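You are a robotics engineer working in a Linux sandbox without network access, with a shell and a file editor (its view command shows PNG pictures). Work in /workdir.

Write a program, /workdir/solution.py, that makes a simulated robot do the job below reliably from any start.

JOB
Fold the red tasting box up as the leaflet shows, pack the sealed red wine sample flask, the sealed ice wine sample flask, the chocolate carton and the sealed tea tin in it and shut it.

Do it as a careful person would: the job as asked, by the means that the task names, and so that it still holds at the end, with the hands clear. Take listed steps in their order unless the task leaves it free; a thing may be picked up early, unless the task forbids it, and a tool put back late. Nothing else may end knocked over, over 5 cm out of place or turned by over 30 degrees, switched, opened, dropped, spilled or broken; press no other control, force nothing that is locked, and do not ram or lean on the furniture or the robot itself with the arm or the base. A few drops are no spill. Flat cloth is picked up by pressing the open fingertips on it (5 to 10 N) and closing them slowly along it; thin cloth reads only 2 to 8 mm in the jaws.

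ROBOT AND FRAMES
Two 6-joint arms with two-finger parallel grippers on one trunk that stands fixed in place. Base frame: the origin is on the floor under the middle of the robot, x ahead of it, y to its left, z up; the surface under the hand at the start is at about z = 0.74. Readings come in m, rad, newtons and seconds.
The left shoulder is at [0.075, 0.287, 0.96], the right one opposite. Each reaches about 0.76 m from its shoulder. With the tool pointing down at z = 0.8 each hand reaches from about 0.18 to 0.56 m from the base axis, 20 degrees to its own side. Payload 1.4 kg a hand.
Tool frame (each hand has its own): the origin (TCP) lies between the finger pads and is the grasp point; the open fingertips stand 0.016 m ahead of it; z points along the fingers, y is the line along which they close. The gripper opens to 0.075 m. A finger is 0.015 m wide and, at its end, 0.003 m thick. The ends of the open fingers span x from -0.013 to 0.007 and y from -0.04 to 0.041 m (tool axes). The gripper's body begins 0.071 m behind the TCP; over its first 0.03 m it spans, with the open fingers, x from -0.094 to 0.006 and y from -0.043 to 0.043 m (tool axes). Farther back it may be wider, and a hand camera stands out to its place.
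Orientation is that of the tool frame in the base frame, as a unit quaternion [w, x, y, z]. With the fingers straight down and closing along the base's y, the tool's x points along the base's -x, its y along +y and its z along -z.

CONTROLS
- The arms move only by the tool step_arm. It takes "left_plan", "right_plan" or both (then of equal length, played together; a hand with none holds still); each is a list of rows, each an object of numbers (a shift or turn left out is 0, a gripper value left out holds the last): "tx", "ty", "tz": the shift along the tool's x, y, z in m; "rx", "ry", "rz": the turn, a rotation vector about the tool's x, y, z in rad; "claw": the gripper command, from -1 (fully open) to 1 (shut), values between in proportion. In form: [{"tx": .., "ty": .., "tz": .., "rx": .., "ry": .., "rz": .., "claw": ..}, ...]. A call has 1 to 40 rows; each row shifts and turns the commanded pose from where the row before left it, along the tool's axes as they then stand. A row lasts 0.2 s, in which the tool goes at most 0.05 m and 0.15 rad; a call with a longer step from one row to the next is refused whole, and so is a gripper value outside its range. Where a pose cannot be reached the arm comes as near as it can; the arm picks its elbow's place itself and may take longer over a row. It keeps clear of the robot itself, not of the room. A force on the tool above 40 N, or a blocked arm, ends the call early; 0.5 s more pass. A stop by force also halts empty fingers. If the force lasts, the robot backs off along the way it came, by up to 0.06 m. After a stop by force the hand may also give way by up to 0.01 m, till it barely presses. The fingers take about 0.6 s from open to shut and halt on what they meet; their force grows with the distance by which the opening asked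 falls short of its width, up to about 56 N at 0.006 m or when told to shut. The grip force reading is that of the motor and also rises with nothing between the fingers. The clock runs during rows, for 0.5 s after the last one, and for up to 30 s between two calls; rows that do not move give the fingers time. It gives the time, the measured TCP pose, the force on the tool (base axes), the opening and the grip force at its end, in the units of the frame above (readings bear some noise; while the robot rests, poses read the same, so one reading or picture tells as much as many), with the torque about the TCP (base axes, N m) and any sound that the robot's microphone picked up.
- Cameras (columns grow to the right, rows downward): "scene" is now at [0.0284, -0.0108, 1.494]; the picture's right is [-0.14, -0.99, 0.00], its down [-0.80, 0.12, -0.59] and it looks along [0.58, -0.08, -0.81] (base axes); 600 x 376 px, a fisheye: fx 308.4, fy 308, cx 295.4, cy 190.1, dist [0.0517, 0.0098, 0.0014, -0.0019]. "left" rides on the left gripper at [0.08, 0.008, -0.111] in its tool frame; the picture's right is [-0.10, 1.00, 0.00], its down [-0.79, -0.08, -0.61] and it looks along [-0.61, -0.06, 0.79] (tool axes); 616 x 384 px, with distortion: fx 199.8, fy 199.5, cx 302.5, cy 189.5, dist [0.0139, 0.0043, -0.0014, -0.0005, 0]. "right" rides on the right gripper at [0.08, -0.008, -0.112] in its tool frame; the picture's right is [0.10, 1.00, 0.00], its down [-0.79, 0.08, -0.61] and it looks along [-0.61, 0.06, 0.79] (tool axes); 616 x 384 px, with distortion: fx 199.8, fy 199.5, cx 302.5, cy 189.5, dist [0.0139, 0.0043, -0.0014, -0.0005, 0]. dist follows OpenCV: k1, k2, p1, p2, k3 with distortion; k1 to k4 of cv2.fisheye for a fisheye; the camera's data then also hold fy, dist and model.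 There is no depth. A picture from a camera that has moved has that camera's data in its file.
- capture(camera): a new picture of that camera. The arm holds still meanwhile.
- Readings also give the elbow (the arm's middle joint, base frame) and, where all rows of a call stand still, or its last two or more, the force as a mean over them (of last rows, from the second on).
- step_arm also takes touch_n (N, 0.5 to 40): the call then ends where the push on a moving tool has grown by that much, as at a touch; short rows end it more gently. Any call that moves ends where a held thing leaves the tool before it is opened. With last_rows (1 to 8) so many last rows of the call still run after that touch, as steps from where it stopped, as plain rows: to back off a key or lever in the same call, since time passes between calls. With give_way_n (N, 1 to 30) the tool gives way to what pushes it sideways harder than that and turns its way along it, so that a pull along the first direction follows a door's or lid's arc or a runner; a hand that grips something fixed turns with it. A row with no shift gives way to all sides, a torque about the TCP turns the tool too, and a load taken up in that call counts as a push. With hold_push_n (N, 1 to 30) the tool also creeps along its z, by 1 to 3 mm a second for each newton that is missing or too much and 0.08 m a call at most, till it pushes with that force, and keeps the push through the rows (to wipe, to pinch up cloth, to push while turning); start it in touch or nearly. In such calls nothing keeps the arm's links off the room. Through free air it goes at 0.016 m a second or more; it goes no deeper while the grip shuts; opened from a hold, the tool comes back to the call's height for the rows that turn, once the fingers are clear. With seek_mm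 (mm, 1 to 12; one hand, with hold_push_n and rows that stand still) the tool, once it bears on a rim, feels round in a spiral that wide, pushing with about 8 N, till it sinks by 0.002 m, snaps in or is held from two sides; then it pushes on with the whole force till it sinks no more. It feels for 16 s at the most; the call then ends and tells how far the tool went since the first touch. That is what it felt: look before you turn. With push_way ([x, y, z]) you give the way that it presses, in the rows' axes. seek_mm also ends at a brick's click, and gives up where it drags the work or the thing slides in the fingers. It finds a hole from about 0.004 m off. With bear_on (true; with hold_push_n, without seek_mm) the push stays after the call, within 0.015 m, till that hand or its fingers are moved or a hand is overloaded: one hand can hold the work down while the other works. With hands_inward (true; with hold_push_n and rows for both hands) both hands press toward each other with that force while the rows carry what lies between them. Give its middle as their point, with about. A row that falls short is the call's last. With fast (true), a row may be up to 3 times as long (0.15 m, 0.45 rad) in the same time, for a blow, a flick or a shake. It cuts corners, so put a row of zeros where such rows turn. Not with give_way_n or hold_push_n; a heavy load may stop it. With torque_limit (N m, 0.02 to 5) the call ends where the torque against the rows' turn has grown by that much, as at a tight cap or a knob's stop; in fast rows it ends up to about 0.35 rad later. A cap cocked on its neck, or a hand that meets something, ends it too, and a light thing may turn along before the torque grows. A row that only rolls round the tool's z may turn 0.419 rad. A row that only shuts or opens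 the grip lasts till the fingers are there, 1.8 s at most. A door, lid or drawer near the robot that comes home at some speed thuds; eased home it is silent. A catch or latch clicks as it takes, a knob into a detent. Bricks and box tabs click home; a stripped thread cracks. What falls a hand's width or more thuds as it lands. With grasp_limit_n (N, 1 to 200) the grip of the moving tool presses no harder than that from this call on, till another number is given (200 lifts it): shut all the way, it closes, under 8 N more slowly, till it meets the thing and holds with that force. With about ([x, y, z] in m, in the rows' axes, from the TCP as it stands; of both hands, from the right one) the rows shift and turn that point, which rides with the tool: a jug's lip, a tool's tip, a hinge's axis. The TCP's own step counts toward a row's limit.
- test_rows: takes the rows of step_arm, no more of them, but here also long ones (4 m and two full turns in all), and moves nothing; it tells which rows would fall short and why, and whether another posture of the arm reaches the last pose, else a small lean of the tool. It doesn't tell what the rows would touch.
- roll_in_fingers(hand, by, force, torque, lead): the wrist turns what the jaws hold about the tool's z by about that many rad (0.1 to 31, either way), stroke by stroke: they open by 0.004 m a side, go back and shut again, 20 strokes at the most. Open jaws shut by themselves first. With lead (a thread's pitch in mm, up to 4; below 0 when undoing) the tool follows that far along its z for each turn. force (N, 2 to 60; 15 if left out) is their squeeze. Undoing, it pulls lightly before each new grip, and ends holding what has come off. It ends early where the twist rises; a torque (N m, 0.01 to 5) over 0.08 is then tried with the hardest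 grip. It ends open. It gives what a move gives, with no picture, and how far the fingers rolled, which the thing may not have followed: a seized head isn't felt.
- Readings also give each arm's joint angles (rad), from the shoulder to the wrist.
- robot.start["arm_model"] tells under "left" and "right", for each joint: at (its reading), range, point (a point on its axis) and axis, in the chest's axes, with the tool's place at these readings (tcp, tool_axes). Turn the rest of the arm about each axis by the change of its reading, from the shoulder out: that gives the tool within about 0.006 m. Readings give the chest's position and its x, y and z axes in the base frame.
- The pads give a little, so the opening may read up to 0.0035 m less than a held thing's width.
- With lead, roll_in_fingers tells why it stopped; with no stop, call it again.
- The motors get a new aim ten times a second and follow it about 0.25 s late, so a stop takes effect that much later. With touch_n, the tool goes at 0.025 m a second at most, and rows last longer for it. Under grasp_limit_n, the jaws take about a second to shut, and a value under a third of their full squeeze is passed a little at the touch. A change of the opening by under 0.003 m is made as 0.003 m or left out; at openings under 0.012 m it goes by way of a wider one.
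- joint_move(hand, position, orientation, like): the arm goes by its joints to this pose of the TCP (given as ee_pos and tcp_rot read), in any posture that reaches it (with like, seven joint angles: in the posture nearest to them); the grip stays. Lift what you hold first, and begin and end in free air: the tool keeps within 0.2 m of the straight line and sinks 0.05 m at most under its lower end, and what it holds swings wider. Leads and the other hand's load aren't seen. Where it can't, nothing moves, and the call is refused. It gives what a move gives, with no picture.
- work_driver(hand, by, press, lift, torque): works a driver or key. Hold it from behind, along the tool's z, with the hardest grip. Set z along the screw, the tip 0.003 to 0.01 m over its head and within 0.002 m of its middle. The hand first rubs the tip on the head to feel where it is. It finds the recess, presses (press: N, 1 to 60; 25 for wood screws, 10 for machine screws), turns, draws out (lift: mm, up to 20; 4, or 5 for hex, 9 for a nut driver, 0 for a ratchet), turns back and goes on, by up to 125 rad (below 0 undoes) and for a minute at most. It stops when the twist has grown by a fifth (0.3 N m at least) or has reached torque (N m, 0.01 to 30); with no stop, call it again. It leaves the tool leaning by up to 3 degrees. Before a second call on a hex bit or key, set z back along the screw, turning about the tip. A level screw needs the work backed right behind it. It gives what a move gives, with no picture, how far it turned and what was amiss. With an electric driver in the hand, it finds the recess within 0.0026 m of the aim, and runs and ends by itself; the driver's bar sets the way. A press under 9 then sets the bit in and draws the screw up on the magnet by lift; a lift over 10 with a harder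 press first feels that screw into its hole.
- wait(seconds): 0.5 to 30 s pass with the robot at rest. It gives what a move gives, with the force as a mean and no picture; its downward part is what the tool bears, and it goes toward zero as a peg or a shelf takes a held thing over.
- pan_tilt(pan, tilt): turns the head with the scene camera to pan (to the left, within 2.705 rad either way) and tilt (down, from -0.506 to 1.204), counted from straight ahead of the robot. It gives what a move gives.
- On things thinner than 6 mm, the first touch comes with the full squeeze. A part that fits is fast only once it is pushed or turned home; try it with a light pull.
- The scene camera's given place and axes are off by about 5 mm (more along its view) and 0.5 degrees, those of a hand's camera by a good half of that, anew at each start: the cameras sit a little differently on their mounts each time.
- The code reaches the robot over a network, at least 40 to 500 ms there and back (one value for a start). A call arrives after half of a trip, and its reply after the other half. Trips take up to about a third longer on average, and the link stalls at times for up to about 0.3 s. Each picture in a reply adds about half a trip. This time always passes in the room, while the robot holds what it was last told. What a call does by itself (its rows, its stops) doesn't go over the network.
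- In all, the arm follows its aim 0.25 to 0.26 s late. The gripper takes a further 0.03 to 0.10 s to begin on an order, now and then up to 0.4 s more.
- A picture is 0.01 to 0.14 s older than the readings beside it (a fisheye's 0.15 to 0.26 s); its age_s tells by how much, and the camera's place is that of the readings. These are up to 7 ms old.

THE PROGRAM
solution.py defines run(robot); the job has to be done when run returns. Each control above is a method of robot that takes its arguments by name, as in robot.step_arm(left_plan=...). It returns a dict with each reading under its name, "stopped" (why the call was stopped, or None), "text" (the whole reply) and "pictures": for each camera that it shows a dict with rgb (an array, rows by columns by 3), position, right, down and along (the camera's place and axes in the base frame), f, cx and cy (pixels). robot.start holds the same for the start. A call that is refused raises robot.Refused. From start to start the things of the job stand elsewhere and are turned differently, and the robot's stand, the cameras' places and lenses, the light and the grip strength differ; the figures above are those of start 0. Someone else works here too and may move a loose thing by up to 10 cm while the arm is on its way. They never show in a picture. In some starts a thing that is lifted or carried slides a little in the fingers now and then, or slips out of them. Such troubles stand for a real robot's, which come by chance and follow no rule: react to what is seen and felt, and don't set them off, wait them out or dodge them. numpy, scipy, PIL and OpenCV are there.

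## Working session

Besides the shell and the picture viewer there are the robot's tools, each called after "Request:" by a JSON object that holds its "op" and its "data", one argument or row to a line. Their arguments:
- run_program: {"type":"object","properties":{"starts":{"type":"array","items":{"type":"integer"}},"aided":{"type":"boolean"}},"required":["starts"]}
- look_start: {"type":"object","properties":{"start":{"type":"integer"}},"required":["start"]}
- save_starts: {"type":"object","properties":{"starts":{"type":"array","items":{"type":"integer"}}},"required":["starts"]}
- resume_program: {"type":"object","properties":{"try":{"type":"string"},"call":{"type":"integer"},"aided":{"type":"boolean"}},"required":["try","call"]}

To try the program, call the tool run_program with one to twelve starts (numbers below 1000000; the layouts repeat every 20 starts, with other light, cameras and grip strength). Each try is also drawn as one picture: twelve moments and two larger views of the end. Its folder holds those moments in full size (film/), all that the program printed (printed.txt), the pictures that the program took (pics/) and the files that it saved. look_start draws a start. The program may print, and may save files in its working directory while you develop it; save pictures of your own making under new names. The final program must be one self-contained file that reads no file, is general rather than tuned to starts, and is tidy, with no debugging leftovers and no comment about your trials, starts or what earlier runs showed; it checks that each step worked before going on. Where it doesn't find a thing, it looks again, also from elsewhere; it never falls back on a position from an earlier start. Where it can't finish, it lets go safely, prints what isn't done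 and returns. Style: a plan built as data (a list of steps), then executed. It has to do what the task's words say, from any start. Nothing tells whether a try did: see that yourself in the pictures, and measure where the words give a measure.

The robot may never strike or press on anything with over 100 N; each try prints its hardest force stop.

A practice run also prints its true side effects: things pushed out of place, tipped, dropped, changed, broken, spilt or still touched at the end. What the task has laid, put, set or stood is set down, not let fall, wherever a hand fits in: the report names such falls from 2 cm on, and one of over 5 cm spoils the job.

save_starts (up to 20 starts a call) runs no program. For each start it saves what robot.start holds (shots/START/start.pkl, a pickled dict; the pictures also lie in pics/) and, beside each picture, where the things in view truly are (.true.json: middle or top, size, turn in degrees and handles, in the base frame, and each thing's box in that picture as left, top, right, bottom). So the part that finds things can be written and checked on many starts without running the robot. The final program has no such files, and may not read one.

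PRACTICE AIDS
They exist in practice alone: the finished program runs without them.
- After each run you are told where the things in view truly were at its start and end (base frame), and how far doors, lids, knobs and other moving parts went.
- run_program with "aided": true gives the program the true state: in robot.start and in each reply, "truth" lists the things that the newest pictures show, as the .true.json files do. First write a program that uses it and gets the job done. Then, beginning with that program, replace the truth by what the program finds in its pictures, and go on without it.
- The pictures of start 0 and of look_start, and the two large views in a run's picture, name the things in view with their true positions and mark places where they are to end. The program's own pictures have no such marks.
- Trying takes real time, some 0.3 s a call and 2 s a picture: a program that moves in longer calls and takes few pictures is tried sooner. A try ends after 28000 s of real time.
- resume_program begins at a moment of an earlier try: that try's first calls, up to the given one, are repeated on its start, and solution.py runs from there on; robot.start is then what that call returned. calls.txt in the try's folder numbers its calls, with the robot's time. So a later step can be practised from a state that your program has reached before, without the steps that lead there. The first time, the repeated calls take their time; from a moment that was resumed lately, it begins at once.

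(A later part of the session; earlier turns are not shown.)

Request:
{"op": "run_program", "data": {
  "starts": [120,121,123,125,126,127,128,131,133,134,136,138]
}}

```text
start 120: the program ran to its end; ended at 946 s after 439 calls; force stops 0; side effects: none; picture: runs/057_start120/film.png
truly, at the start (base frame, m): red tasting box middle [0.298, -0.033, 0.741], turned -76.0 degrees; sealed red wine sample flask middle [0.347, 0.212, 0.75], turned -92.0 degrees; red tasting box inside top [0.299, -0.033, 0.742], turned -76.0 degrees; sealed ice wine sample flask middle [0.459, 0.225, 0.75], turned -176.0 degrees; chocolate carton middle [0.3, -0.279, 0.75], turned -158.0 degrees; sealed tea tin middle [0.535, -0.22, 0.751], turned 14.0 degrees; red tasting box left back ear middle [0.354, 0.116, 0.741], turned to 0.0 degrees (shut 90.0, open 0.0); red tasting box left side middle [0.267, 0.095, 0.741], turned to 0.0 degrees (shut 90.0, open 0.0); red tasting box right side middle [0.329, -0.162, 0.741], turned to 0.0 degrees (shut 90.0, open 0.0); red tasting box left lid wing middle [0.445, 0.128, 0.741], turned to 0.0 degrees (shut 90.0, open 0.0); red tasting box back wall middle [0.386, -0.012, 0.741], turned to -0.0 degrees (shut 90.0, open 0.0); red tasting box left front ear middle [0.178, 0.073, 0.741], turned to -0.0 degrees (shut 90.0, open 0.0); red tasting box right front ear middle [0.24, -0.183, 0.741], turned to -0.0 degrees (shut 90.0, open 0.0); red tasting box right back ear middle [0.416, -0.14, 0.741], turned to 0.0 degrees (shut 90.0, open 0.0); red tasting box lid middle [0.47, 0.008, 0.741], turned to -0.0 degrees (shut 90.0, open 0.0); red tasting box front wall middle [0.209, -0.055, 0.741], turned to -0.0 degrees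 (shut 90.0, open 0.0)
truly, at the end (base frame, m): red tasting box left lid wing middle [0.337, 0.102, 0.771], turned to 90.7 degrees (shut 90.0, open 0.0); red tasting box left side middle [0.336, 0.106, 0.767], turned to 89.3 degrees (shut 90.0, open 0.0); red tasting box right lid wing middle [0.337, -0.102, 0.771], turned to 90.8 degrees (shut 90.0, open 0.0); red tasting box right side middle [0.336, -0.107, 0.767], turned to 89.3 degrees (shut 90.0, open 0.0); red tasting box left front ear middle [0.274, 0.077, 0.767], turned to 89.6 degrees (shut 90.0, open 0.0); red tasting box right front ear middle [0.274, -0.077, 0.767], turned to 89.6 degrees (shut 90.0, open 0.0); red tasting box lid middle [0.34, 0.0, 0.791], turned to 91.8 degrees (shut 90.0, open 0.0); red tasting box wall top middle [0.274, 0.0, 0.793], turned to 90.5 degrees (shut 90.0, open 0.0); red tasting box lid flap middle [0.279, 0.0, 0.767], turned to 88.4 degrees (shut 90.0, open 0.0); red tasting box front wall middle [0.272, 0.0, 0.767], turned to 89.5 degrees (shut 90.0, open 0.0); red tasting box back wall middle [0.401, 0.0, 0.767], turned to 90.0 degrees (shut 90.0, open 0.0)
truly, parts that move: red tasting box left back ear turns from 90 (shut) to 0 (open) degrees: 0 at the start, -12 to 149.8 on the way, 89.6 at the end; red tasting box left side turns from 90 (shut) to 0 (open) degrees: 0 at the start, 0 to 143.6 on the way, 89.3 at the end; red tasting box right side turns from 90 (shut) to 0 (open) degrees: 0 at the start, 0 to 139.4 on the way, 89.3 at the end; red tasting box left lid wing turns from 90 (shut) to 0 (open) degrees: 0 at the start, 0 to 151.6 on the way, 90.7 at the end; red tasting box back wall turns from 90 (shut) to 0 (open) degrees: -0 at the start,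 -1.8 to 90.5 on the way, 90 at the end; red tasting box left front ear turns from 90 (shut) to 0 (open) degrees: -0 at the start, -12 to 149.7 on the way, 89.6 at the end; red tasting box right front ear turns from 90 (shut) to 0 (open) degrees: -0 at the start, -3.7 to 148.3 on the way, 89.6 at the end; red tasting box right back ear turns from 90 (shut) to 0 (open) degrees: 0 at the start, -3.7 to 151.4 on the way, 89.6 at the end
The box is folded, packed and shut.

start 121: the program ran to its end; ended at 909 s after 387 calls; force stops 0; side effects: none; picture: runs/057_start121/film.png
truly, at the start (base frame, m): red tasting box middle [0.452, -0.095, 0.741], turned -100.0 degrees; sealed red wine sample flask middle [0.329, 0.117, 0.75], turned -95.0 degrees; red tasting box inside top [0.453, -0.095, 0.742], turned -100.0 degrees; sealed ice wine sample flask middle [0.548, 0.11, 0.75], turned 118.0 degrees; chocolate carton middle [0.534, -0.315, 0.75], turned -83.0 degrees; sealed tea tin middle [0.347, -0.439, 0.751], turned -121.0 degrees; red tasting box left front ear middle [0.386, 0.051, 0.741], turned to -0.0 degrees (shut 90.0, open 0.0); red tasting box inner wall middle [0.307, -0.068, 0.741], turned to -0.0 degrees (shut 90.0, open 0.0); red tasting box wall top middle [0.335, -0.073, 0.741], turned to -0.0 degrees (shut 90.0, open 0.0); red tasting box front wall middle [0.363, -0.078, 0.741], turned to -0.0 degrees (shut 90.0, open 0.0); red tasting box left side middle [0.476, 0.035, 0.741], turned to 0.0 degrees (shut 90.0, open 0.0); red tasting box right front ear middle [0.338, -0.208, 0.741], turned to -0.0 degrees (shut 90.0, open 0.0); red tasting box left back ear middle [0.564, 0.018, 0.741], turned to 0.0 degrees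 (shut 90.0, open 0.0); red tasting box back wall middle [0.541, -0.111, 0.741], turned to -0.0 degrees (shut 90.0, open 0.0); red tasting box right side middle [0.428, -0.225, 0.741], turned to 0.0 degrees (shut 90.0, open 0.0)
truly, at the end (base frame, m): red tasting box left side middle [0.33, 0.1, 0.767], turned to 89.7 degrees (shut 90.0, open 0.0); red tasting box left lid wing middle [0.333, 0.097, 0.771], turned to 88.1 degrees (shut 90.0, open 0.0); red tasting box right side middle [0.324, -0.112, 0.767], turned to 89.7 degrees (shut 90.0, open 0.0); red tasting box right lid wing middle [0.327, -0.108, 0.771], turned to 89.5 degrees (shut 90.0, open 0.0); red tasting box left front ear middle [0.267, 0.073, 0.767], turned to 89.6 degrees (shut 90.0, open 0.0); red tasting box right front ear middle [0.263, -0.081, 0.767], turned to 89.6 degrees (shut 90.0, open 0.0); red tasting box lid middle [0.333, -0.006, 0.79], turned to 94.7 degrees (shut 90.0, open 0.0); red tasting box wall top middle [0.265, -0.004, 0.793], turned to 95.9 degrees (shut 90.0, open 0.0); red tasting box inner wall middle [0.267, -0.004, 0.767], turned to 83.3 degrees (shut 90.0, open 0.0); red tasting box lid flap middle [0.271, -0.004, 0.766], turned to 85.2 degrees (shut 90.0, open 0.0); red tasting box front wall middle [0.262, -0.004, 0.767], turned to 89.5 degrees (shut 90.0, open 0.0); red tasting box back wall middle [0.393, -0.008, 0.767], turned to 87.8 degrees (shut 90.0, open 0.0)
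truly, parts that move: red tasting box left front ear turns from 90 (shut) to 0 (open) degrees: -0 at the start, -6 to 149 on the way, 89.6 at the end; red tasting box inner wall turns from 90 (shut) to 0 (open) degrees: -0 at the start, -0 to 103.4 on the way, 83.3 at the end; red tasting box wall top turns from 90 (shut) to 0 (open) degrees: -0 at the start, -0 to 102.5 on the way, 95.9 at the end; red tasting box front wall turns from 90 (shut) to 0 (open) degrees: -0 at the start, -0 to 90.5 on the way, 89.5 at the end; red tasting box left side turns from 90 (shut) to 0 (open) degrees: 0 at the start, 0 to 140.6 on the way, 89.7 at the end; red tasting box right front ear turns from 90 (shut) to 0 (open) degrees: -0 at the start, -3.4 to 149.1 on the way, 89.6 at the end; red tasting box left back ear turns from 90 (shut) to 0 (open) degrees: 0 at the start, -6 to 149.5 on the way, 89.5 at the end; red tasting box back wall turns from 90 (shut) to 0 (open) degrees: -0 at the start, -1.7 to 90.5 on the way, 87.8 at the end
The box is folded, packed and shut.

start 123: the program ran to its end; ended at 842 s after 413 calls; force stops 0; side effects: none; picture: runs/057_start123/film.png
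truly, at the start (base frame, m): red tasting box middle [0.403, -0.071, 0.741], turned -90.0 degrees; sealed red wine sample flask middle [0.303, 0.128, 0.75], turned -93.0 degrees; red tasting box inside top [0.404, -0.071, 0.742], turned -90.0 degrees; sealed ice wine sample flask middle [0.475, 0.111, 0.75], turned -92.0 degrees; chocolate carton middle [0.332, -0.296, 0.75], turned -80.0 degrees; sealed tea tin middle [0.489, -0.336, 0.751], turned 147.0 degrees; red tasting box right front ear middle [0.312, -0.203, 0.741], turned to -0.0 degrees (shut 90.0, open 0.0); red tasting box right side middle [0.403, -0.203, 0.741], turned to 0.0 degrees (shut 90.0, open 0.0); red tasting box right back ear middle [0.493, -0.203, 0.741], turned to 0.0 degrees (shut 90.0, open 0.0); red tasting box front wall middle [0.312, -0.071, 0.741], turned to -0.0 degrees (shut 90.0, open 0.0); red tasting box wall top middle [0.284, -0.072, 0.741], turned to -0.0 degrees (shut 90.0, open 0.0); red tasting box inner wall middle [0.256, -0.072, 0.741], turned to -0.0 degrees (shut 90.0, open 0.0); red tasting box back wall middle [0.494, -0.071, 0.741], turned to -0.0 degrees (shut 90.0, open 0.0); red tasting box right lid wing middle [0.584, -0.193, 0.741], turned to 0.0 degrees (shut 90.0, open 0.0); red tasting box lid middle [0.581, -0.071, 0.741], turned to -0.0 degrees (shut 90.0, open 0.0); red tasting box left front ear middle [0.311, 0.06, 0.741], turned to -0.0 degrees (shut 90.0, open 0.0)
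truly, at the end (base frame, m): red tasting box left side middle [0.337, 0.103, 0.767], turned to 89.4 degrees (shut 90.0, open 0.0); red tasting box left lid wing middle [0.338, 0.099, 0.77], turned to 90.3 degrees (shut 90.0, open 0.0); red tasting box right side middle [0.331, -0.11, 0.767], turned to 89.4 degrees (shut 90.0, open 0.0); red tasting box right lid wing middle [0.332, -0.106, 0.77], turned to 90.7 degrees (shut 90.0, open 0.0); red tasting box left front ear middle [0.273, 0.075, 0.767], turned to 89.6 degrees (shut 90.0, open 0.0); red tasting box right front ear middle [0.269, -0.079, 0.767], turned to 89.6 degrees (shut 90.0, open 0.0); red tasting box wall top middle [0.271, -0.002, 0.793], turned to 92.0 degrees (shut 90.0, open 0.0); red tasting box lid middle [0.337, -0.004, 0.79], turned to 92.7 degrees (shut 90.0, open 0.0); red tasting box inner wall middle [0.274, -0.002, 0.767], turned to 87.2 degrees (shut 90.0, open 0.0); red tasting box lid flap middle [0.277, -0.002, 0.765], turned to 87.5 degrees (shut 90.0, open 0.0); red tasting box front wall middle [0.269, -0.002, 0.767], turned to 89.5 degrees (shut 90.0, open 0.0); red tasting box back wall middle [0.398, -0.005, 0.767], turned to 90.0 degrees (shut 90.0, open 0.0)
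truly, parts that move: red tasting box right front ear turns from 90 (shut) to 0 (open) degrees: -0 at the start, -5.2 to 150.6 on the way, 89.6 at the end; red tasting box right side turns from 90 (shut) to 0 (open) degrees: 0 at the start, 0 to 140.2 on the way, 89.4 at the end; red tasting box right back ear turns from 90 (shut) to 0 (open) degrees: 0 at the start, -5.2 to 148.4 on the way, 89.6 at the end; red tasting box front wall turns from 90 (shut) to 0 (open) degrees: -0 at the start, -0 to 89.7 on the way, 89.5 at the end; red tasting box wall top turns from 90 (shut) to 0 (open) degrees: -0 at the start, -0 to 99.5 on the way, 92 at the end; red tasting box inner wall turns from 90 (shut) to 0 (open) degrees: -0 at the start, -0 to 102.3 on the way, 87.2 at the end; red tasting box back wall turns from 90 (shut) to 0 (open) degrees: -0 at the start, -1.7 to 90.5 on the way, 90 at the end; red tasting box right lid wing turns from 90 (shut) to 0 (open) degrees: 0 at the start, 0 to 151.5 on the way, 90.7 at the end
The box is folded, packed and shut.

start 125: the program ran to its end; ended at 1075 s after 429 calls; force stops 0; side effects: none; picture: runs/057_start125/film.png
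truly, at the start (base frame, m): red tasting box middle [0.437, 0.126, 0.741], turned -83.0 degrees; sealed red wine sample flask middle [0.378, 0.318, 0.75], turned -91.0 degrees; red tasting box inside top [0.438, 0.126, 0.742], turned -83.0 degrees; sealed ice wine sample flask middle [0.594, 0.33, 0.75], turned -123.0 degrees; chocolate carton middle [0.279, -0.176, 0.75], turned -161.0 degrees; sealed tea tin middle [0.574, -0.07, 0.751], turned -41.0 degrees; red tasting box right front ear middle [0.362, -0.016, 0.741], turned to -0.0 degrees (shut 90.0, open 0.0); red tasting box inner wall middle [0.291, 0.108, 0.741], turned to -0.0 degrees (shut 90.0, open 0.0); red tasting box left front ear middle [0.33, 0.245, 0.741], turned to -0.0 degrees (shut 90.0, open 0.0); red tasting box wall top middle [0.319, 0.111, 0.741], turned to -0.0 degrees (shut 90.0, open 0.0); red tasting box front wall middle [0.347, 0.115, 0.741], turned to -0.0 degrees (shut 90.0, open 0.0); red tasting box left side middle [0.421, 0.257, 0.741], turned to 0.0 degrees (shut 90.0, open 0.0); red tasting box right side middle [0.453, -0.005, 0.741], turned to 0.0 degrees (shut 90.0, open 0.0); red tasting box left back ear middle [0.51, 0.268, 0.741], turned to 0.0 degrees (shut 90.0, open 0.0); red tasting box right back ear middle [0.542, 0.006, 0.741], turned to 0.0 degrees (shut 90.0, open 0.0); red tasting box back wall middle [0.527, 0.137, 0.741], turned to -0.0 degrees (shut 90.0, open 0.0)
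truly, at the end (base frame, m): red tasting box right lid wing middle [0.325, -0.104, 0.771], turned to 89.3 degrees (shut 90.0, open 0.0); red tasting box right side middle [0.323, -0.107, 0.767], turned to 89.6 degrees (shut 90.0, open 0.0); red tasting box left lid wing middle [0.33, 0.101, 0.771], turned to 90.4 degrees (shut 90.0, open 0.0); red tasting box left side middle [0.327, 0.105, 0.767], turned to 89.6 degrees (shut 90.0, open 0.0); red tasting box left front ear middle [0.264, 0.077, 0.767], turned to 89.6 degrees (shut 90.0, open 0.0); red tasting box right front ear middle [0.261, -0.077, 0.767], turned to 89.6 degrees (shut 90.0, open 0.0); red tasting box lid middle [0.33, -0.001, 0.791], turned to 94.0 degrees (shut 90.0, open 0.0); red tasting box wall top middle [0.262, 0.0, 0.793], turned to 94.8 degrees (shut 90.0, open 0.0); red tasting box lid flap middle [0.269, 0.0, 0.767], turned to 85.8 degrees (shut 90.0, open 0.0); red tasting box inner wall middle [0.265, 0.0, 0.767], turned to 84.4 degrees (shut 90.0, open 0.0); red tasting box front wall middle [0.26, 0.0, 0.767], turned to 89.5 degrees (shut 90.0, open 0.0); red tasting box back wall middle [0.39, -0.003, 0.767], turned to 87.8 degrees (shut 90.0, open 0.0)
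truly, parts that move: red tasting box right front ear turns from 90 (shut) to 0 (open) degrees: -0 at the start, -7.4 to 149.6 on the way, 89.6 at the end; red tasting box inner wall turns from 90 (shut) to 0 (open) degrees: -0 at the start, -0 to 106.2 on the way, 84.4 at the end; red tasting box left front ear turns from 90 (shut) to 0 (open) degrees: -0 at the start, -5.4 to 148.6 on the way, 89.6 at the end; red tasting box wall top turns from 90 (shut) to 0 (open) degrees: -0 at the start, -0 to 102.1 on the way, 94.8 at the end; red tasting box front wall turns from 90 (shut) to 0 (open) degrees: -0 at the start, -0 to 90.4 on the way, 89.5 at the end; red tasting box left side turns from 90 (shut) to 0 (open) degrees: 0 at the start, 0 to 140.3 on the way, 89.6 at the end; red tasting box right side turns from 90 (shut) to 0 (open) degrees: 0 at the start, 0 to 141.3 on the way, 89.6 at the end; red tasting box left back ear turns from 90 (shut) to 0 (open) degrees: 0 at the start, -5.4 to 149.8 on the way, 89.5 at the end
The box is folded, packed and shut.

start 126: the program ran to its end; ended at 876 s after 405 calls; force stops 0; side effects: none; picture: runs/057_start126/film.png
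truly, at the start (base frame, m): red tasting box middle [0.326, 0.002, 0.741], turned -119.0 degrees; sealed red wine sample flask middle [0.252, 0.248, 0.75], turned 88.0 degrees; red tasting box inside top [0.327, 0.001, 0.742], turned -119.0 degrees; sealed ice wine sample flask middle [0.465, 0.203, 0.75], turned -108.0 degrees; chocolate carton middle [0.349, -0.215, 0.75], turned 106.0 degrees; sealed tea tin middle [0.463, -0.286, 0.751], turned 23.0 degrees; red tasting box right back ear middle [0.34, -0.157, 0.741], turned to 0.0 degrees (shut 90.0, open 0.0); red tasting box right side middle [0.262, -0.114, 0.741], turned to 0.0 degrees (shut 90.0, open 0.0); red tasting box left front ear middle [0.311, 0.161, 0.741], turned to -0.0 degrees (shut 90.0, open 0.0); red tasting box left side middle [0.391, 0.117, 0.741], turned to 0.0 degrees (shut 90.0, open 0.0); red tasting box front wall middle [0.247, 0.046, 0.741], turned to -0.0 degrees (shut 90.0, open 0.0); red tasting box wall top middle [0.222, 0.06, 0.741], turned to -0.0 degrees (shut 90.0, open 0.0); red tasting box inner wall middle [0.198, 0.074, 0.741], turned to -0.0 degrees (shut 90.0, open 0.0); red tasting box back wall middle [0.406, -0.043, 0.741], turned to -0.0 degrees (shut 90.0, open 0.0); red tasting box right lid wing middle [0.425, -0.193, 0.741], turned to 0.0 degrees (shut 90.0, open 0.0); red tasting box right front ear middle [0.182, -0.069, 0.741], turned to -0.0 degrees (shut 90.0, open 0.0)
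truly, at the end (base frame, m): red tasting box left side middle [0.321, 0.104, 0.767], turned to 89.4 degrees (shut 90.0, open 0.0); red tasting box left lid wing middle [0.323, 0.1, 0.77], turned to 89.8 degrees (shut 90.0, open 0.0); red tasting box right side middle [0.33, -0.108, 0.767], turned to 89.4 degrees (shut 90.0, open 0.0); red tasting box right lid wing middle [0.331, -0.104, 0.77], turned to 91.1 degrees (shut 90.0, open 0.0); red tasting box right front ear middle [0.266, -0.082, 0.767], turned to 89.6 degrees (shut 90.0, open 0.0); red tasting box left front ear middle [0.26, 0.072, 0.767], turned to 89.6 degrees (shut 90.0, open 0.0); red tasting box lid middle [0.329, -0.002, 0.79], turned to 92.7 degrees (shut 90.0, open 0.0); red tasting box wall top middle [0.263, -0.005, 0.793], turned to 92.1 degrees (shut 90.0, open 0.0); red tasting box inner wall middle [0.266, -0.005, 0.767], turned to 87.1 degrees (shut 90.0, open 0.0); red tasting box lid flap middle [0.268, -0.004, 0.765], turned to 87.5 degrees (shut 90.0, open 0.0); red tasting box front wall middle [0.261, -0.005, 0.767], turned to 89.5 degrees (shut 90.0, open 0.0); red tasting box back wall middle [0.39, 0.0, 0.767], turned to 90.0 degrees (shut 90.0, open 0.0)
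truly, parts that move: red tasting box right back ear turns from 90 (shut) to 0 (open) degrees: 0 at the start, -2.4 to 149.8 on the way, 89.6 at the end; red tasting box right side turns from 90 (shut) to 0 (open) degrees: 0 at the start, 0 to 138.6 on the way, 89.4 at the end; red tasting box left front ear turns from 90 (shut) to 0 (open) degrees: -0 at the start, -5.7 to 148.2 on the way, 89.6 at the end; red tasting box left side turns from 90 (shut) to 0 (open) degrees: 0 at the start, 0 to 140.5 on the way, 89.4 at the end; red tasting box front wall turns from 90 (shut) to 0 (open) degrees: -0 at the start, -0 to 90.5 on the way, 89.5 at the end; red tasting box wall top turns from 90 (shut) to 0 (open) degrees: -0 at the start, -0 to 102.2 on the way, 92.1 at the end; red tasting box inner wall turns from 90 (shut) to 0 (open) degrees: -0 at the start, -0 to 103.7 on the way, 87.1 at the end; red tasting box back wall turns from 90 (shut) to 0 (open) degrees: -0 at the start, -1.8 to 90.5 on the way, 90 at the end
The box is folded, packed and shut.

start 127: the program ran to its end; ended at 847 s after 403 calls; force stops 0; side effects: none; picture: runs/057_start127/film.png
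truly, at the start (base frame, m): red tasting box middle [0.406, 0.021, 0.741], turned -109.0 degrees; sealed red wine sample flask middle [0.313, 0.277, 0.75], turned -99.0 degrees; red tasting box inside top [0.407, 0.02, 0.742], turned -109.0 degrees; sealed ice wine sample flask middle [0.493, 0.282, 0.75], turned -98.0 degrees; chocolate carton middle [0.307, -0.217, 0.75], turned -22.0 degrees; sealed tea tin middle [0.498, -0.225, 0.751], turned 124.0 degrees; red tasting box right front ear middle [0.276, -0.074, 0.741], turned to -0.0 degrees (shut 90.0, open 0.0); red tasting box right side middle [0.362, -0.104, 0.741], turned to 0.0 degrees (shut 90.0, open 0.0); red tasting box left front ear middle [0.362, 0.175, 0.741], turned to -0.0 degrees (shut 90.0, open 0.0); red tasting box right back ear middle [0.447, -0.133, 0.741], turned to 0.0 degrees (shut 90.0, open 0.0); red tasting box inner wall middle [0.267, 0.069, 0.741], turned to -0.0 degrees (shut 90.0, open 0.0); red tasting box wall top middle [0.293, 0.06, 0.741], turned to -0.0 degrees (shut 90.0, open 0.0); red tasting box front wall middle [0.32, 0.051, 0.741], turned to -0.0 degrees (shut 90.0, open 0.0); red tasting box left side middle [0.449, 0.146, 0.741], turned to 0.0 degrees (shut 90.0, open 0.0); red tasting box back wall middle [0.491, -0.009, 0.741], turned to -0.0 degrees (shut 90.0, open 0.0); red tasting box right lid wing middle [0.537, -0.154, 0.741], turned to 0.0 degrees (shut 90.0, open 0.0)
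truly, at the end (base frame, m): red tasting box left lid wing middle [0.329, 0.097, 0.772], turned to 90.1 degrees (shut 90.0, open 0.0); red tasting box left side middle [0.327, 0.1, 0.767], turned to 89.6 degrees (shut 90.0, open 0.0); red tasting box right lid wing middle [0.333, -0.108, 0.772], turned to 89.4 degrees (shut 90.0, open 0.0); red tasting box right side middle [0.331, -0.112, 0.767], turned to 89.6 degrees (shut 90.0, open 0.0); red tasting box left front ear middle [0.265, 0.07, 0.767], turned to 89.6 degrees (shut 90.0, open 0.0); red tasting box right front ear middle [0.268, -0.084, 0.767], turned to 89.6 degrees (shut 90.0, open 0.0); red tasting box lid middle [0.334, -0.006, 0.792], turned to 93.4 degrees (shut 90.0, open 0.0); red tasting box wall top middle [0.266, -0.007, 0.793], turned to 94.5 degrees (shut 90.0, open 0.0); red tasting box lid flap middle [0.272, -0.007, 0.768], turned to 86.4 degrees (shut 90.0, open 0.0); red tasting box inner wall middle [0.269, -0.007, 0.767], turned to 84.7 degrees (shut 90.0, open 0.0); red tasting box front wall middle [0.264, -0.007, 0.767], turned to 89.5 degrees (shut 90.0, open 0.0); red tasting box back wall middle [0.394, -0.005, 0.767], turned to 87.7 degrees (shut 90.0, open 0.0)
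truly, parts that move: red tasting box right front ear turns from 90 (shut) to 0 (open) degrees: -0 at the start, -4.1 to 149 on the way, 89.6 at the end; red tasting box right side turns from 90 (shut) to 0 (open) degrees: 0 at the start, 0 to 139.6 on the way, 89.6 at the end; red tasting box left front ear turns from 90 (shut) to 0 (open) degrees: -0 at the start, -4.7 to 148.9 on the way, 89.6 at the end; red tasting box right back ear turns from 90 (shut) to 0 (open) degrees: 0 at the start, -4.1 to 147 on the way, 89.5 at the end; red tasting box inner wall turns from 90 (shut) to 0 (open) degrees: -0 at the start, -0 to 104.7 on the way, 84.7 at the end; red tasting box wall top turns from 90 (shut) to 0 (open) degrees: -0 at the start, -0 to 102.6 on the way, 94.5 at the end; red tasting box front wall turns from 90 (shut) to 0 (open) degrees: -0 at the start, -0 to 90.5 on the way, 89.5 at the end; red tasting box left side turns from 90 (shut) to 0 (open) degrees: 0 at the start, 0 to 139.9 on the way, 89.6 at the end
The box is folded, packed and shut.

start 128: the program ran to its end; ended at 896 s after 416 calls; force stops 0; side effects: none; picture: runs/057_start128/film.png
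truly, at the start (base frame, m): red tasting box middle [0.406, 0.012, 0.741], turned -95.0 degrees; sealed red wine sample flask middle [0.348, 0.291, 0.75], turned -89.0 degrees; red tasting box inside top [0.408, 0.012, 0.742], turned -95.0 degrees; sealed ice wine sample flask middle [0.5, 0.269, 0.75], turned -99.0 degrees; chocolate carton middle [0.305, -0.2, 0.75], turned 175.0 degrees; sealed tea tin middle [0.508, -0.208, 0.751], turned 47.0 degrees; red tasting box left front ear middle [0.327, 0.152, 0.741], turned to -0.0 degrees (shut 90.0, open 0.0); red tasting box wall top middle [0.288, 0.023, 0.741], turned to -0.0 degrees (shut 90.0, open 0.0); red tasting box front wall middle [0.316, 0.021, 0.741], turned to -0.0 degrees (shut 90.0, open 0.0); red tasting box inner wall middle [0.26, 0.026, 0.741], turned to -0.0 degrees (shut 90.0, open 0.0); red tasting box left side middle [0.419, 0.144, 0.741], turned to 0.0 degrees (shut 90.0, open 0.0); red tasting box right front ear middle [0.303, -0.11, 0.741], turned to -0.0 degrees (shut 90.0, open 0.0); red tasting box right side middle [0.394, -0.119, 0.741], turned to 0.0 degrees (shut 90.0, open 0.0); red tasting box left back ear middle [0.508, 0.135, 0.741], turned to 0.0 degrees (shut 90.0, open 0.0); red tasting box back wall middle [0.497, 0.004, 0.741], turned to -0.0 degrees (shut 90.0, open 0.0); red tasting box right back ear middle [0.484, -0.127, 0.741], turned to 0.0 degrees (shut 90.0, open 0.0)
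truly, at the end (base frame, m): red tasting box right lid wing middle [0.334, -0.102, 0.772], turned to 90.4 degrees (shut 90.0, open 0.0); red tasting box left lid wing middle [0.338, 0.102, 0.772], turned to 91.3 degrees (shut 90.0, open 0.0); red tasting box left side middle [0.336, 0.106, 0.767], turned to 89.7 degrees (shut 90.0, open 0.0); red tasting box right side middle [0.331, -0.106, 0.767], turned to 89.7 degrees (shut 90.0, open 0.0); red tasting box left front ear middle [0.273, 0.078, 0.767], turned to 89.6 degrees (shut 90.0, open 0.0); red tasting box right front ear middle [0.269, -0.076, 0.767], turned to 89.6 degrees (shut 90.0, open 0.0); red tasting box wall top middle [0.271, 0.001, 0.793], turned to 95.4 degrees (shut 90.0, open 0.0); red tasting box lid middle [0.339, 0.0, 0.792], turned to 93.6 degrees (shut 90.0, open 0.0); red tasting box lid flap middle [0.277, 0.001, 0.768], turned to 86.3 degrees (shut 90.0, open 0.0); red tasting box inner wall middle [0.274, 0.001, 0.767], turned to 83.8 degrees (shut 90.0, open 0.0); red tasting box front wall middle [0.269, 0.001, 0.767], turned to 89.5 degrees (shut 90.0, open 0.0); red tasting box back wall middle [0.399, -0.002, 0.767], turned to 87.8 degrees (shut 90.0, open 0.0)
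truly, parts that move: red tasting box left front ear turns from 90 (shut) to 0 (open) degrees: -0 at the start, -6 to 149.2 on the way, 89.6 at the end; red tasting box wall top turns from 90 (shut) to 0 (open) degrees: -0 at the start, -0 to 102.7 on the way, 95.4 at the end; red tasting box front wall turns from 90 (shut) to 0 (open) degrees: -0 at the start, -0 to 90.5 on the way, 89.5 at the end; red tasting box inner wall turns from 90 (shut) to 0 (open) degrees: -0 at the start, -0 to 104.2 on the way, 83.8 at the end; red tasting box left side turns from 90 (shut) to 0 (open) degrees: 0 at the start, 0 to 140.6 on the way, 89.7 at the end; red tasting box right front ear turns from 90 (shut) to 0 (open) degrees: -0 at the start, -6.4 to 150.3 on the way, 89.6 at the end; red tasting box right side turns from 90 (shut) to 0 (open) degrees: 0 at the start, 0 to 140.8 on the way, 89.7 at the end; red tasting box left back ear turns from 90 (shut) to 0 (open) degrees: 0 at the start, -5.9 to 146.8 on the way, 89.5 at the end
The box is folded, packed and shut.

start 131: the program ran to its end; ended at 1016 s after 445 calls; force stops 0; side effects: none; picture: runs/057_start131/film.png
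truly, at the start (base frame, m): red tasting box middle [0.402, 0.047, 0.741], turned -89.0 degrees; sealed red wine sample flask middle [0.308, 0.283, 0.75], turned -85.0 degrees; red tasting box inside top [0.404, 0.047, 0.742], turned -89.0 degrees; sealed ice wine sample flask middle [0.555, 0.259, 0.75], turned -101.0 degrees; chocolate carton middle [0.324, -0.217, 0.75], turned 43.0 degrees; sealed tea tin middle [0.478, -0.19, 0.751], turned 95.0 degrees; red tasting box right front ear middle [0.312, -0.085, 0.741], turned to -0.0 degrees (shut 90.0, open 0.0); red tasting box right side middle [0.404, -0.085, 0.741], turned to 0.0 degrees (shut 90.0, open 0.0); red tasting box front wall middle [0.312, 0.047, 0.741], turned to -0.0 degrees (shut 90.0, open 0.0); red tasting box wall top middle [0.283, 0.046, 0.741], turned to -0.0 degrees (shut 90.0, open 0.0); red tasting box inner wall middle [0.255, 0.046, 0.741], turned to -0.0 degrees (shut 90.0, open 0.0); red tasting box left front ear middle [0.31, 0.178, 0.741], turned to -0.0 degrees (shut 90.0, open 0.0); red tasting box right back ear middle [0.494, -0.084, 0.741], turned to 0.0 degrees (shut 90.0, open 0.0); red tasting box left side middle [0.401, 0.179, 0.741], turned to 0.0 degrees (shut 90.0, open 0.0); red tasting box back wall middle [0.493, 0.048, 0.741], turned to -0.0 degrees (shut 90.0, open 0.0); red tasting box left back ear middle [0.491, 0.18, 0.741], turned to 0.0 degrees (shut 90.0, open 0.0)
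truly, at the end (base frame, m): red tasting box left lid wing middle [0.322, 0.109, 0.771], turned to 90.2 degrees (shut 90.0, open 0.0); red tasting box left side middle [0.319, 0.113, 0.767], turned to 89.5 degrees (shut 90.0, open 0.0); red tasting box right side middle [0.326, -0.099, 0.767], turned to 89.5 degrees (shut 90.0, open 0.0); red tasting box right lid wing middle [0.329, -0.095, 0.771], turned to 90.2 degrees (shut 90.0, open 0.0); red tasting box left front ear middle [0.258, 0.082, 0.767], turned to 89.6 degrees (shut 90.0, open 0.0); red tasting box right front ear middle [0.263, -0.072, 0.767], turned to 89.6 degrees (shut 90.0, open 0.0); red tasting box lid middle [0.328, 0.007, 0.791], turned to 93.9 degrees (shut 90.0, open 0.0); red tasting box wall top middle [0.26, 0.005, 0.793], turned to 93.5 degrees (shut 90.0, open 0.0); red tasting box lid flap middle [0.266, 0.005, 0.767], turned to 86.0 degrees (shut 90.0, open 0.0); red tasting box inner wall middle [0.263, 0.005, 0.767], turned to 85.7 degrees (shut 90.0, open 0.0); red tasting box front wall middle [0.258, 0.005, 0.767], turned to 89.5 degrees (shut 90.0, open 0.0); red tasting box back wall middle [0.388, 0.009, 0.767], turned to 87.8 degrees (shut 90.0, open 0.0)
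truly, parts that move: red tasting box right front ear turns from 90 (shut) to 0 (open) degrees: -0 at the start, -3.8 to 148.1 on the way, 89.6 at the end; red tasting box right side turns from 90 (shut) to 0 (open) degrees: 0 at the start, 0 to 139.4 on the way, 89.5 at the end; red tasting box front wall turns from 90 (shut) to 0 (open) degrees: -0 at the start, -0 to 90 on the way, 89.5 at the end; red tasting box wall top turns from 90 (shut) to 0 (open) degrees: -0 at the start, -0 to 101.2 on the way, 93.5 at the end; red tasting box inner wall turns from 90 (shut) to 0 (open) degrees: -0 at the start, -0 to 101.5 on the way, 85.7 at the end; red tasting box left front ear turns from 90 (shut) to 0 (open) degrees: -0 at the start, -4.8 to 147.8 on the way, 89.6 at the end; red tasting box right back ear turns from 90 (shut) to 0 (open) degrees: 0 at the start, -3.8 to 148.7 on the way, 89.5 at the end; red tasting box left side turns from 90 (shut) to 0 (open) degrees: 0 at the start, 0 to 140 on the way, 89.5 at the end
The box is folded, packed and shut.

start 133: the program ran to its end; ended at 1014 s after 474 calls; force stops 0; side effects: none; picture: runs/057_start133/film.png
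truly, at the start (base frame, m): red tasting box middle [0.441, -0.067, 0.741], turned -57.0 degrees; sealed red wine sample flask middle [0.291, 0.151, 0.75], turned -84.0 degrees; red tasting box inside top [0.442, -0.066, 0.742], turned -57.0 degrees; sealed ice wine sample flask middle [0.463, 0.182, 0.75], turned -120.0 degrees; chocolate carton middle [0.388, -0.386, 0.75], turned -143.0 degrees; sealed tea tin middle [0.483, -0.329, 0.751], turned 63.0 degrees; red tasting box inner wall middle [0.318, -0.146, 0.741], turned to -0.0 degrees (shut 90.0, open 0.0); red tasting box wall top middle [0.341, -0.131, 0.741], turned to -0.0 degrees (shut 90.0, open 0.0); red tasting box front wall middle [0.365, -0.116, 0.741], turned to -0.0 degrees (shut 90.0, open 0.0); red tasting box right front ear middle [0.436, -0.227, 0.741], turned to -0.0 degrees (shut 90.0, open 0.0); red tasting box left front ear middle [0.293, -0.005, 0.741], turned to -0.0 degrees (shut 90.0, open 0.0); red tasting box left side middle [0.37, 0.044, 0.741], turned to 0.0 degrees (shut 90.0, open 0.0); red tasting box right side middle [0.513, -0.178, 0.741], turned to 0.0 degrees (shut 90.0, open 0.0); red tasting box left back ear middle [0.446, 0.093, 0.741], turned to 0.0 degrees (shut 90.0, open 0.0); red tasting box back wall middle [0.518, -0.018, 0.741], turned to -0.0 degrees (shut 90.0, open 0.0); red tasting box right back ear middle [0.588, -0.129, 0.741], turned to 0.0 degrees (shut 90.0, open 0.0)
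truly, at the end (base frame, m): red tasting box middle [0.332, 0.0, 0.741], turned -94.0 degrees; sealed red wine sample flask middle [0.34, 0.071, 0.752], turned -96.0 degrees; red tasting box inside top [0.333, 0.0, 0.742], turned -94.0 degrees; sealed ice wine sample flask middle [0.338, 0.018, 0.752], turned -94.0 degrees; chocolate carton middle [0.309, -0.053, 0.752], turned -4.0 degrees; sealed tea tin middle [0.366, -0.046, 0.753], turned 59.0 degrees; red tasting box right side middle [0.325, -0.106, 0.767], turned to 89.3 degrees (shut 90.0, open 0.0); red tasting box left side middle [0.34, 0.107, 0.767], turned to 89.3 degrees (shut 90.0, open 0.0); red tasting box right lid wing middle [0.445, -0.11, 0.834], turned to 89.9 degrees (shut 90.0, open 0.0); red tasting box left lid wing middle [0.46, 0.094, 0.834], turned to 90.6 degrees (shut 90.0, open 0.0); red tasting box left front ear middle [0.276, 0.082, 0.767], turned to 89.6 degrees (shut 90.0, open 0.0); red tasting box right back ear middle [0.391, -0.083, 0.767], turned to 85.1 degrees (shut 90.0, open 0.0); red tasting box left back ear middle [0.401, 0.074, 0.767], turned to 87.5 degrees (shut 90.0, open 0.0)
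truly, parts that move: red tasting box inner wall turns from 90 (shut) to 0 (open) degrees: -0 at the start, -0 to 106.3 on the way, 87.7 at the end; red tasting box wall top turns from 90 (shut) to 0 (open) degrees: -0 at the start, -0 to 102.6 on the way, 91.5 at the end; red tasting box front wall turns from 90 (shut) to 0 (open) degrees: -0 at the start, -0 to 90.5 on the way, 89.5 at the end; red tasting box right front ear turns from 90 (shut) to 0 (open) degrees: -0 at the start, -5.5 to 150.6 on the way, 89.6 at the end; red tasting box left front ear turns from 90 (shut) to 0 (open) degrees: -0 at the start, -4.9 to 151 on the way, 89.6 at the end; red tasting box left side turns from 90 (shut) to 0 (open) degrees: 0 at the start, 0 to 140 on the way, 89.3 at the end; red tasting box right side turns from 90 (shut) to 0 (open) degrees: 0 at the start, 0 to 140.3 on the way, 89.3 at the end; red tasting box left back ear turns from 90 (shut) to 0 (open) degrees: 0 at the start, -4.8 to 149.6 on the way, 87.5 at the end
Could not fold the tuck in: 5 tries did not do it.
Not done: fold the tuck in; spread the sides; shut the lid

start 134: the program ran to its end; ended at 881 s after 430 calls; force stops 0; side effects: none; picture: runs/057_start134/film.png
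truly, at the start (base frame, m): red tasting box middle [0.43, 0.129, 0.741], turned -115.0 degrees; sealed red wine sample flask middle [0.359, 0.327, 0.751], turned 158.0 degrees; red tasting box inside top [0.431, 0.129, 0.742], turned -115.0 degrees; sealed ice wine sample flask middle [0.491, 0.336, 0.75], turned -90.0 degrees; chocolate carton middle [0.321, -0.166, 0.75], turned 57.0 degrees; sealed tea tin middle [0.443, -0.15, 0.751], turned -154.0 degrees; red tasting box inner wall middle [0.297, 0.192, 0.741], turned to 0.0 degrees (shut 90.0, open 0.0); red tasting box wall top middle [0.322, 0.18, 0.741], turned to 0.0 degrees (shut 90.0, open 0.0); red tasting box left front ear middle [0.404, 0.287, 0.741], turned to 0.0 degrees (shut 90.0, open 0.0); red tasting box front wall middle [0.348, 0.168, 0.741], turned to -0.0 degrees (shut 90.0, open 0.0); red tasting box right front ear middle [0.291, 0.049, 0.741], turned to -0.0 degrees (shut 90.0, open 0.0); red tasting box right side middle [0.373, 0.01, 0.741], turned to -0.0 degrees (shut 90.0, open 0.0); red tasting box left side middle [0.487, 0.248, 0.741], turned to 0.0 degrees (shut 90.0, open 0.0); red tasting box right back ear middle [0.454, -0.029, 0.741], turned to 0.0 degrees (shut 90.0, open 0.0); red tasting box left back ear middle [0.568, 0.209, 0.741], turned to 0.0 degrees (shut 90.0, open 0.0); red tasting box back wall middle [0.512, 0.09, 0.741], turned to 0.0 degrees (shut 90.0, open 0.0)
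truly, at the end (base frame, m): red tasting box middle [0.343, 0.016, 0.741], turned -88.0 degrees; red tasting box left lid wing middle [0.341, 0.118, 0.775], turned to 89.9 degrees (shut 90.0, open 0.0); red tasting box left side middle [0.339, 0.122, 0.767], turned to 89.4 degrees (shut 90.0, open 0.0); red tasting box right lid wing middle [0.349, -0.087, 0.775], turned to 89.3 degrees (shut 90.0, open 0.0); red tasting box right side middle [0.348, -0.091, 0.767], turned to 89.4 degrees (shut 90.0, open 0.0); red tasting box right front ear middle [0.284, -0.064, 0.767], turned to 89.6 degrees (shut 90.0, open 0.0); red tasting box left front ear middle [0.278, 0.09, 0.767], turned to 89.6 degrees (shut 90.0, open 0.0); red tasting box lid middle [0.349, 0.016, 0.794], turned to 91.1 degrees (shut 90.0, open 0.0); red tasting box wall top middle [0.281, 0.013, 0.793], turned to 91.9 degrees (shut 90.0, open 0.0); red tasting box lid flap middle [0.287, 0.013, 0.774], turned to 88.6 degrees (shut 90.0, open 0.0); red tasting box inner wall middle [0.284, 0.013, 0.767], turned to 87.3 degrees (shut 90.0, open 0.0); red tasting box front wall middle [0.279, 0.013, 0.767], turned to 89.5 degrees (shut 90.0, open 0.0); red tasting box back wall middle [0.409, 0.018, 0.767], turned to 87.6 degrees (shut 90.0, open 0.0)
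truly, parts that move: red tasting box inner wall turns from 90 (shut) to 0 (open) degrees: 0 at the start, 0 to 106.1 on the way, 87.3 at the end; red tasting box wall top turns from 90 (shut) to 0 (open) degrees: 0 at the start, 0 to 100.7 on the way, 91.9 at the end; red tasting box left front ear turns from 90 (shut) to 0 (open) degrees: 0 at the start, -5.5 to 149.1 on the way, 89.6 at the end; red tasting box front wall turns from 90 (shut) to 0 (open) degrees: -0 at the start, -0 to 89.8 on the way, 89.5 at the end; red tasting box right front ear turns from 90 (shut) to 0 (open) degrees: -0 at the start, -2.4 to 151.1 on the way, 89.6 at the end; red tasting box right side turns from 90 (shut) to 0 (open) degrees: -0 at the start, -0 to 138.6 on the way, 89.4 at the end; red tasting box left side turns from 90 (shut) to 0 (open) degrees: 0 at the start, 0 to 140.4 on the way, 89.4 at the end; red tasting box right back ear turns from 90 (shut) to 0 (open) degrees: 0 at the start, -2.4 to 149.1 on the way, 89.5 at the end
The box is folded, packed and shut.

start 136: the program ran to its end; ended at 1054 s after 414 calls; force stops 0; side effects: none; picture: runs/057_start136/film.png
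truly, at the start (base frame, m): red tasting box middle [0.338, -0.015, 0.741], turned -95.0 degrees; sealed red wine sample flask middle [0.312, 0.226, 0.75], turned 146.0 degrees; red tasting box inside top [0.339, -0.015, 0.742], turned -95.0 degrees; sealed ice wine sample flask middle [0.506, 0.222, 0.75], turned -106.0 degrees; chocolate carton middle [0.28, -0.269, 0.75], turned 10.0 degrees; sealed tea tin middle [0.49, -0.231, 0.751], turned 15.0 degrees; red tasting box left side middle [0.348, 0.116, 0.741], turned to 0.0 degrees (shut 90.0, open 0.0); red tasting box left front ear middle [0.257, 0.123, 0.741], turned to -0.0 degrees (shut 90.0, open 0.0); red tasting box right side middle [0.328, -0.147, 0.741], turned to 0.0 degrees (shut 90.0, open 0.0); red tasting box left back ear middle [0.438, 0.109, 0.741], turned to 0.0 degrees (shut 90.0, open 0.0); red tasting box front wall middle [0.247, -0.008, 0.741], turned to -0.0 degrees (shut 90.0, open 0.0); red tasting box right front ear middle [0.236, -0.139, 0.741], turned to -0.0 degrees (shut 90.0, open 0.0); red tasting box wall top middle [0.219, -0.006, 0.741], turned to -0.0 degrees (shut 90.0, open 0.0); red tasting box right back ear middle [0.417, -0.154, 0.741], turned to 0.0 degrees (shut 90.0, open 0.0); red tasting box back wall middle [0.428, -0.022, 0.741], turned to -0.0 degrees (shut 90.0, open 0.0); red tasting box inner wall middle [0.191, -0.004, 0.741], turned to -0.0 degrees (shut 90.0, open 0.0)
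truly, at the end (base frame, m): red tasting box left lid wing middle [0.331, 0.103, 0.772], turned to 91.2 degrees (shut 90.0, open 0.0); red tasting box left side middle [0.329, 0.107, 0.767], turned to 89.6 degrees (shut 90.0, open 0.0); red tasting box right lid wing middle [0.327, -0.101, 0.772], turned to 90.1 degrees (shut 90.0, open 0.0); red tasting box right side middle [0.325, -0.105, 0.767], turned to 89.6 degrees (shut 90.0, open 0.0); red tasting box left front ear middle [0.266, 0.079, 0.767], turned to 89.6 degrees (shut 90.0, open 0.0); red tasting box right front ear middle [0.263, -0.074, 0.767], turned to 89.6 degrees (shut 90.0, open 0.0); red tasting box lid middle [0.332, 0.001, 0.791], turned to 93.7 degrees (shut 90.0, open 0.0); red tasting box wall top middle [0.264, 0.002, 0.793], turned to 94.7 degrees (shut 90.0, open 0.0); red tasting box lid flap middle [0.27, 0.002, 0.768], turned to 86.2 degrees (shut 90.0, open 0.0); red tasting box inner wall middle [0.267, 0.002, 0.767], turned to 84.5 degrees (shut 90.0, open 0.0); red tasting box front wall middle [0.262, 0.002, 0.767], turned to 89.5 degrees (shut 90.0, open 0.0); red tasting box back wall middle [0.392, 0.0, 0.767], turned to 87.8 degrees (shut 90.0, open 0.0)
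truly, parts that move: red tasting box left side turns from 90 (shut) to 0 (open) degrees: 0 at the start, 0 to 139.4 on the way, 89.6 at the end; red tasting box left front ear turns from 90 (shut) to 0 (open) degrees: -0 at the start, -3.8 to 149.6 on the way, 89.6 at the end; red tasting box right side turns from 90 (shut) to 0 (open) degrees: 0 at the start, 0 to 139.8 on the way, 89.6 at the end; red tasting box left back ear turns from 90 (shut) to 0 (open) degrees: 0 at the start, -3.7 to 149.5 on the way, 89.5 at the end; red tasting box front wall turns from 90 (shut) to 0 (open) degrees: -0 at the start, -0 to 90.5 on the way, 89.5 at the end; red tasting box right front ear turns from 90 (shut) to 0 (open) degrees: -0 at the start, -4.5 to 149 on the way, 89.6 at the end; red tasting box wall top turns from 90 (shut) to 0 (open) degrees: -0 at the start, -0 to 102.6 on the way, 94.7 at the end; red tasting box right back ear turns from 90 (shut) to 0 (open) degrees: 0 at the start, -4.4 to 150 on the way, 89.5 at the end
The box is folded, packed and shut.

start 138: the program ran to its end; ended at 899 s after 414 calls; force stops 0; side effects: none; picture: runs/057_start138/film.png
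truly, at the start (base frame, m): red tasting box middle [0.376, -0.075, 0.741], turned -72.0 degrees; sealed red wine sample flask middle [0.321, 0.165, 0.75], turned -91.0 degrees; red tasting box inside top [0.377, -0.075, 0.742], turned -72.0 degrees; sealed ice wine sample flask middle [0.578, 0.168, 0.75], turned -108.0 degrees; chocolate carton middle [0.421, -0.334, 0.75], turned -114.0 degrees; sealed tea tin middle [0.57, -0.267, 0.751], turned -65.0 degrees; red tasting box right front ear middle [0.329, -0.228, 0.741], turned to -0.0 degrees (shut 90.0, open 0.0); red tasting box left side middle [0.335, 0.051, 0.741], turned to 0.0 degrees (shut 90.0, open 0.0); red tasting box right side middle [0.416, -0.201, 0.741], turned to 0.0 degrees (shut 90.0, open 0.0); red tasting box left front ear middle [0.248, 0.022, 0.741], turned to -0.0 degrees (shut 90.0, open 0.0); red tasting box left back ear middle [0.421, 0.078, 0.741], turned to 0.0 degrees (shut 90.0, open 0.0); red tasting box front wall middle [0.289, -0.103, 0.741], turned to -0.0 degrees (shut 90.0, open 0.0); red tasting box wall top middle [0.262, -0.111, 0.741], turned to -0.0 degrees (shut 90.0, open 0.0); red tasting box inner wall middle [0.236, -0.12, 0.741], turned to -0.0 degrees (shut 90.0, open 0.0); red tasting box right back ear middle [0.502, -0.173, 0.741], turned to 0.0 degrees (shut 90.0, open 0.0); red tasting box left lid wing middle [0.511, 0.097, 0.741], turned to 0.0 degrees (shut 90.0, open 0.0)
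truly, at the end (base frame, m): red tasting box left lid wing middle [0.315, 0.101, 0.77], turned to 88.1 degrees (shut 90.0, open 0.0); red tasting box left side middle [0.313, 0.104, 0.767], turned to 89.4 degrees (shut 90.0, open 0.0); red tasting box right side middle [0.324, -0.108, 0.767], turned to 89.4 degrees (shut 90.0, open 0.0); red tasting box right lid wing middle [0.325, -0.104, 0.77], turned to 89.5 degrees (shut 90.0, open 0.0); red tasting box right front ear middle [0.26, -0.082, 0.767], turned to 89.6 degrees (shut 90.0, open 0.0); red tasting box left front ear middle [0.252, 0.072, 0.767], turned to 89.6 degrees (shut 90.0, open 0.0); red tasting box lid middle [0.322, -0.002, 0.79], turned to 93.0 degrees (shut 90.0, open 0.0); red tasting box wall top middle [0.256, -0.005, 0.793], turned to 92.7 degrees (shut 90.0, open 0.0); red tasting box inner wall middle [0.259, -0.005, 0.767], turned to 86.5 degrees (shut 90.0, open 0.0); red tasting box lid flap middle [0.262, -0.005, 0.765], turned to 87.2 degrees (shut 90.0, open 0.0); red tasting box front wall middle [0.254, -0.005, 0.767], turned to 89.5 degrees (shut 90.0, open 0.0); red tasting box back wall middle [0.383, 0.001, 0.767], turned to 89.9 degrees (shut 90.0, open 0.0)
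truly, parts that move: red tasting box right front ear turns from 90 (shut) to 0 (open) degrees: -0 at the start, -5.9 to 148.1 on the way, 89.6 at the end; red tasting box left side turns from 90 (shut) to 0 (open) degrees: 0 at the start, 0 to 140.1 on the way, 89.4 at the end; red tasting box right side turns from 90 (shut) to 0 (open) degrees: 0 at the start, 0 to 140.6 on the way, 89.4 at the end; red tasting box left front ear turns from 90 (shut) to 0 (open) degrees: -0 at the start, -5.1 to 149.9 on the way, 89.6 at the end; red tasting box left back ear turns from 90 (shut) to 0 (open) degrees: 0 at the start, -5.1 to 148.8 on the way, 89.6 at the end; red tasting box front wall turns from 90 (shut) to 0 (open) degrees: -0 at the start, -0 to 89.9 on the way, 89.5 at the end; red tasting box wall top turns from 90 (shut) to 0 (open) degrees: -0 at the start, -0 to 100.7 on the way, 92.7 at the end; red tasting box inner wall turns from 90 (shut) to 0 (open) degrees: -0 at the start, -0 to 106.9 on the way, 86.5 at the end
The box is folded, packed and shut.
```

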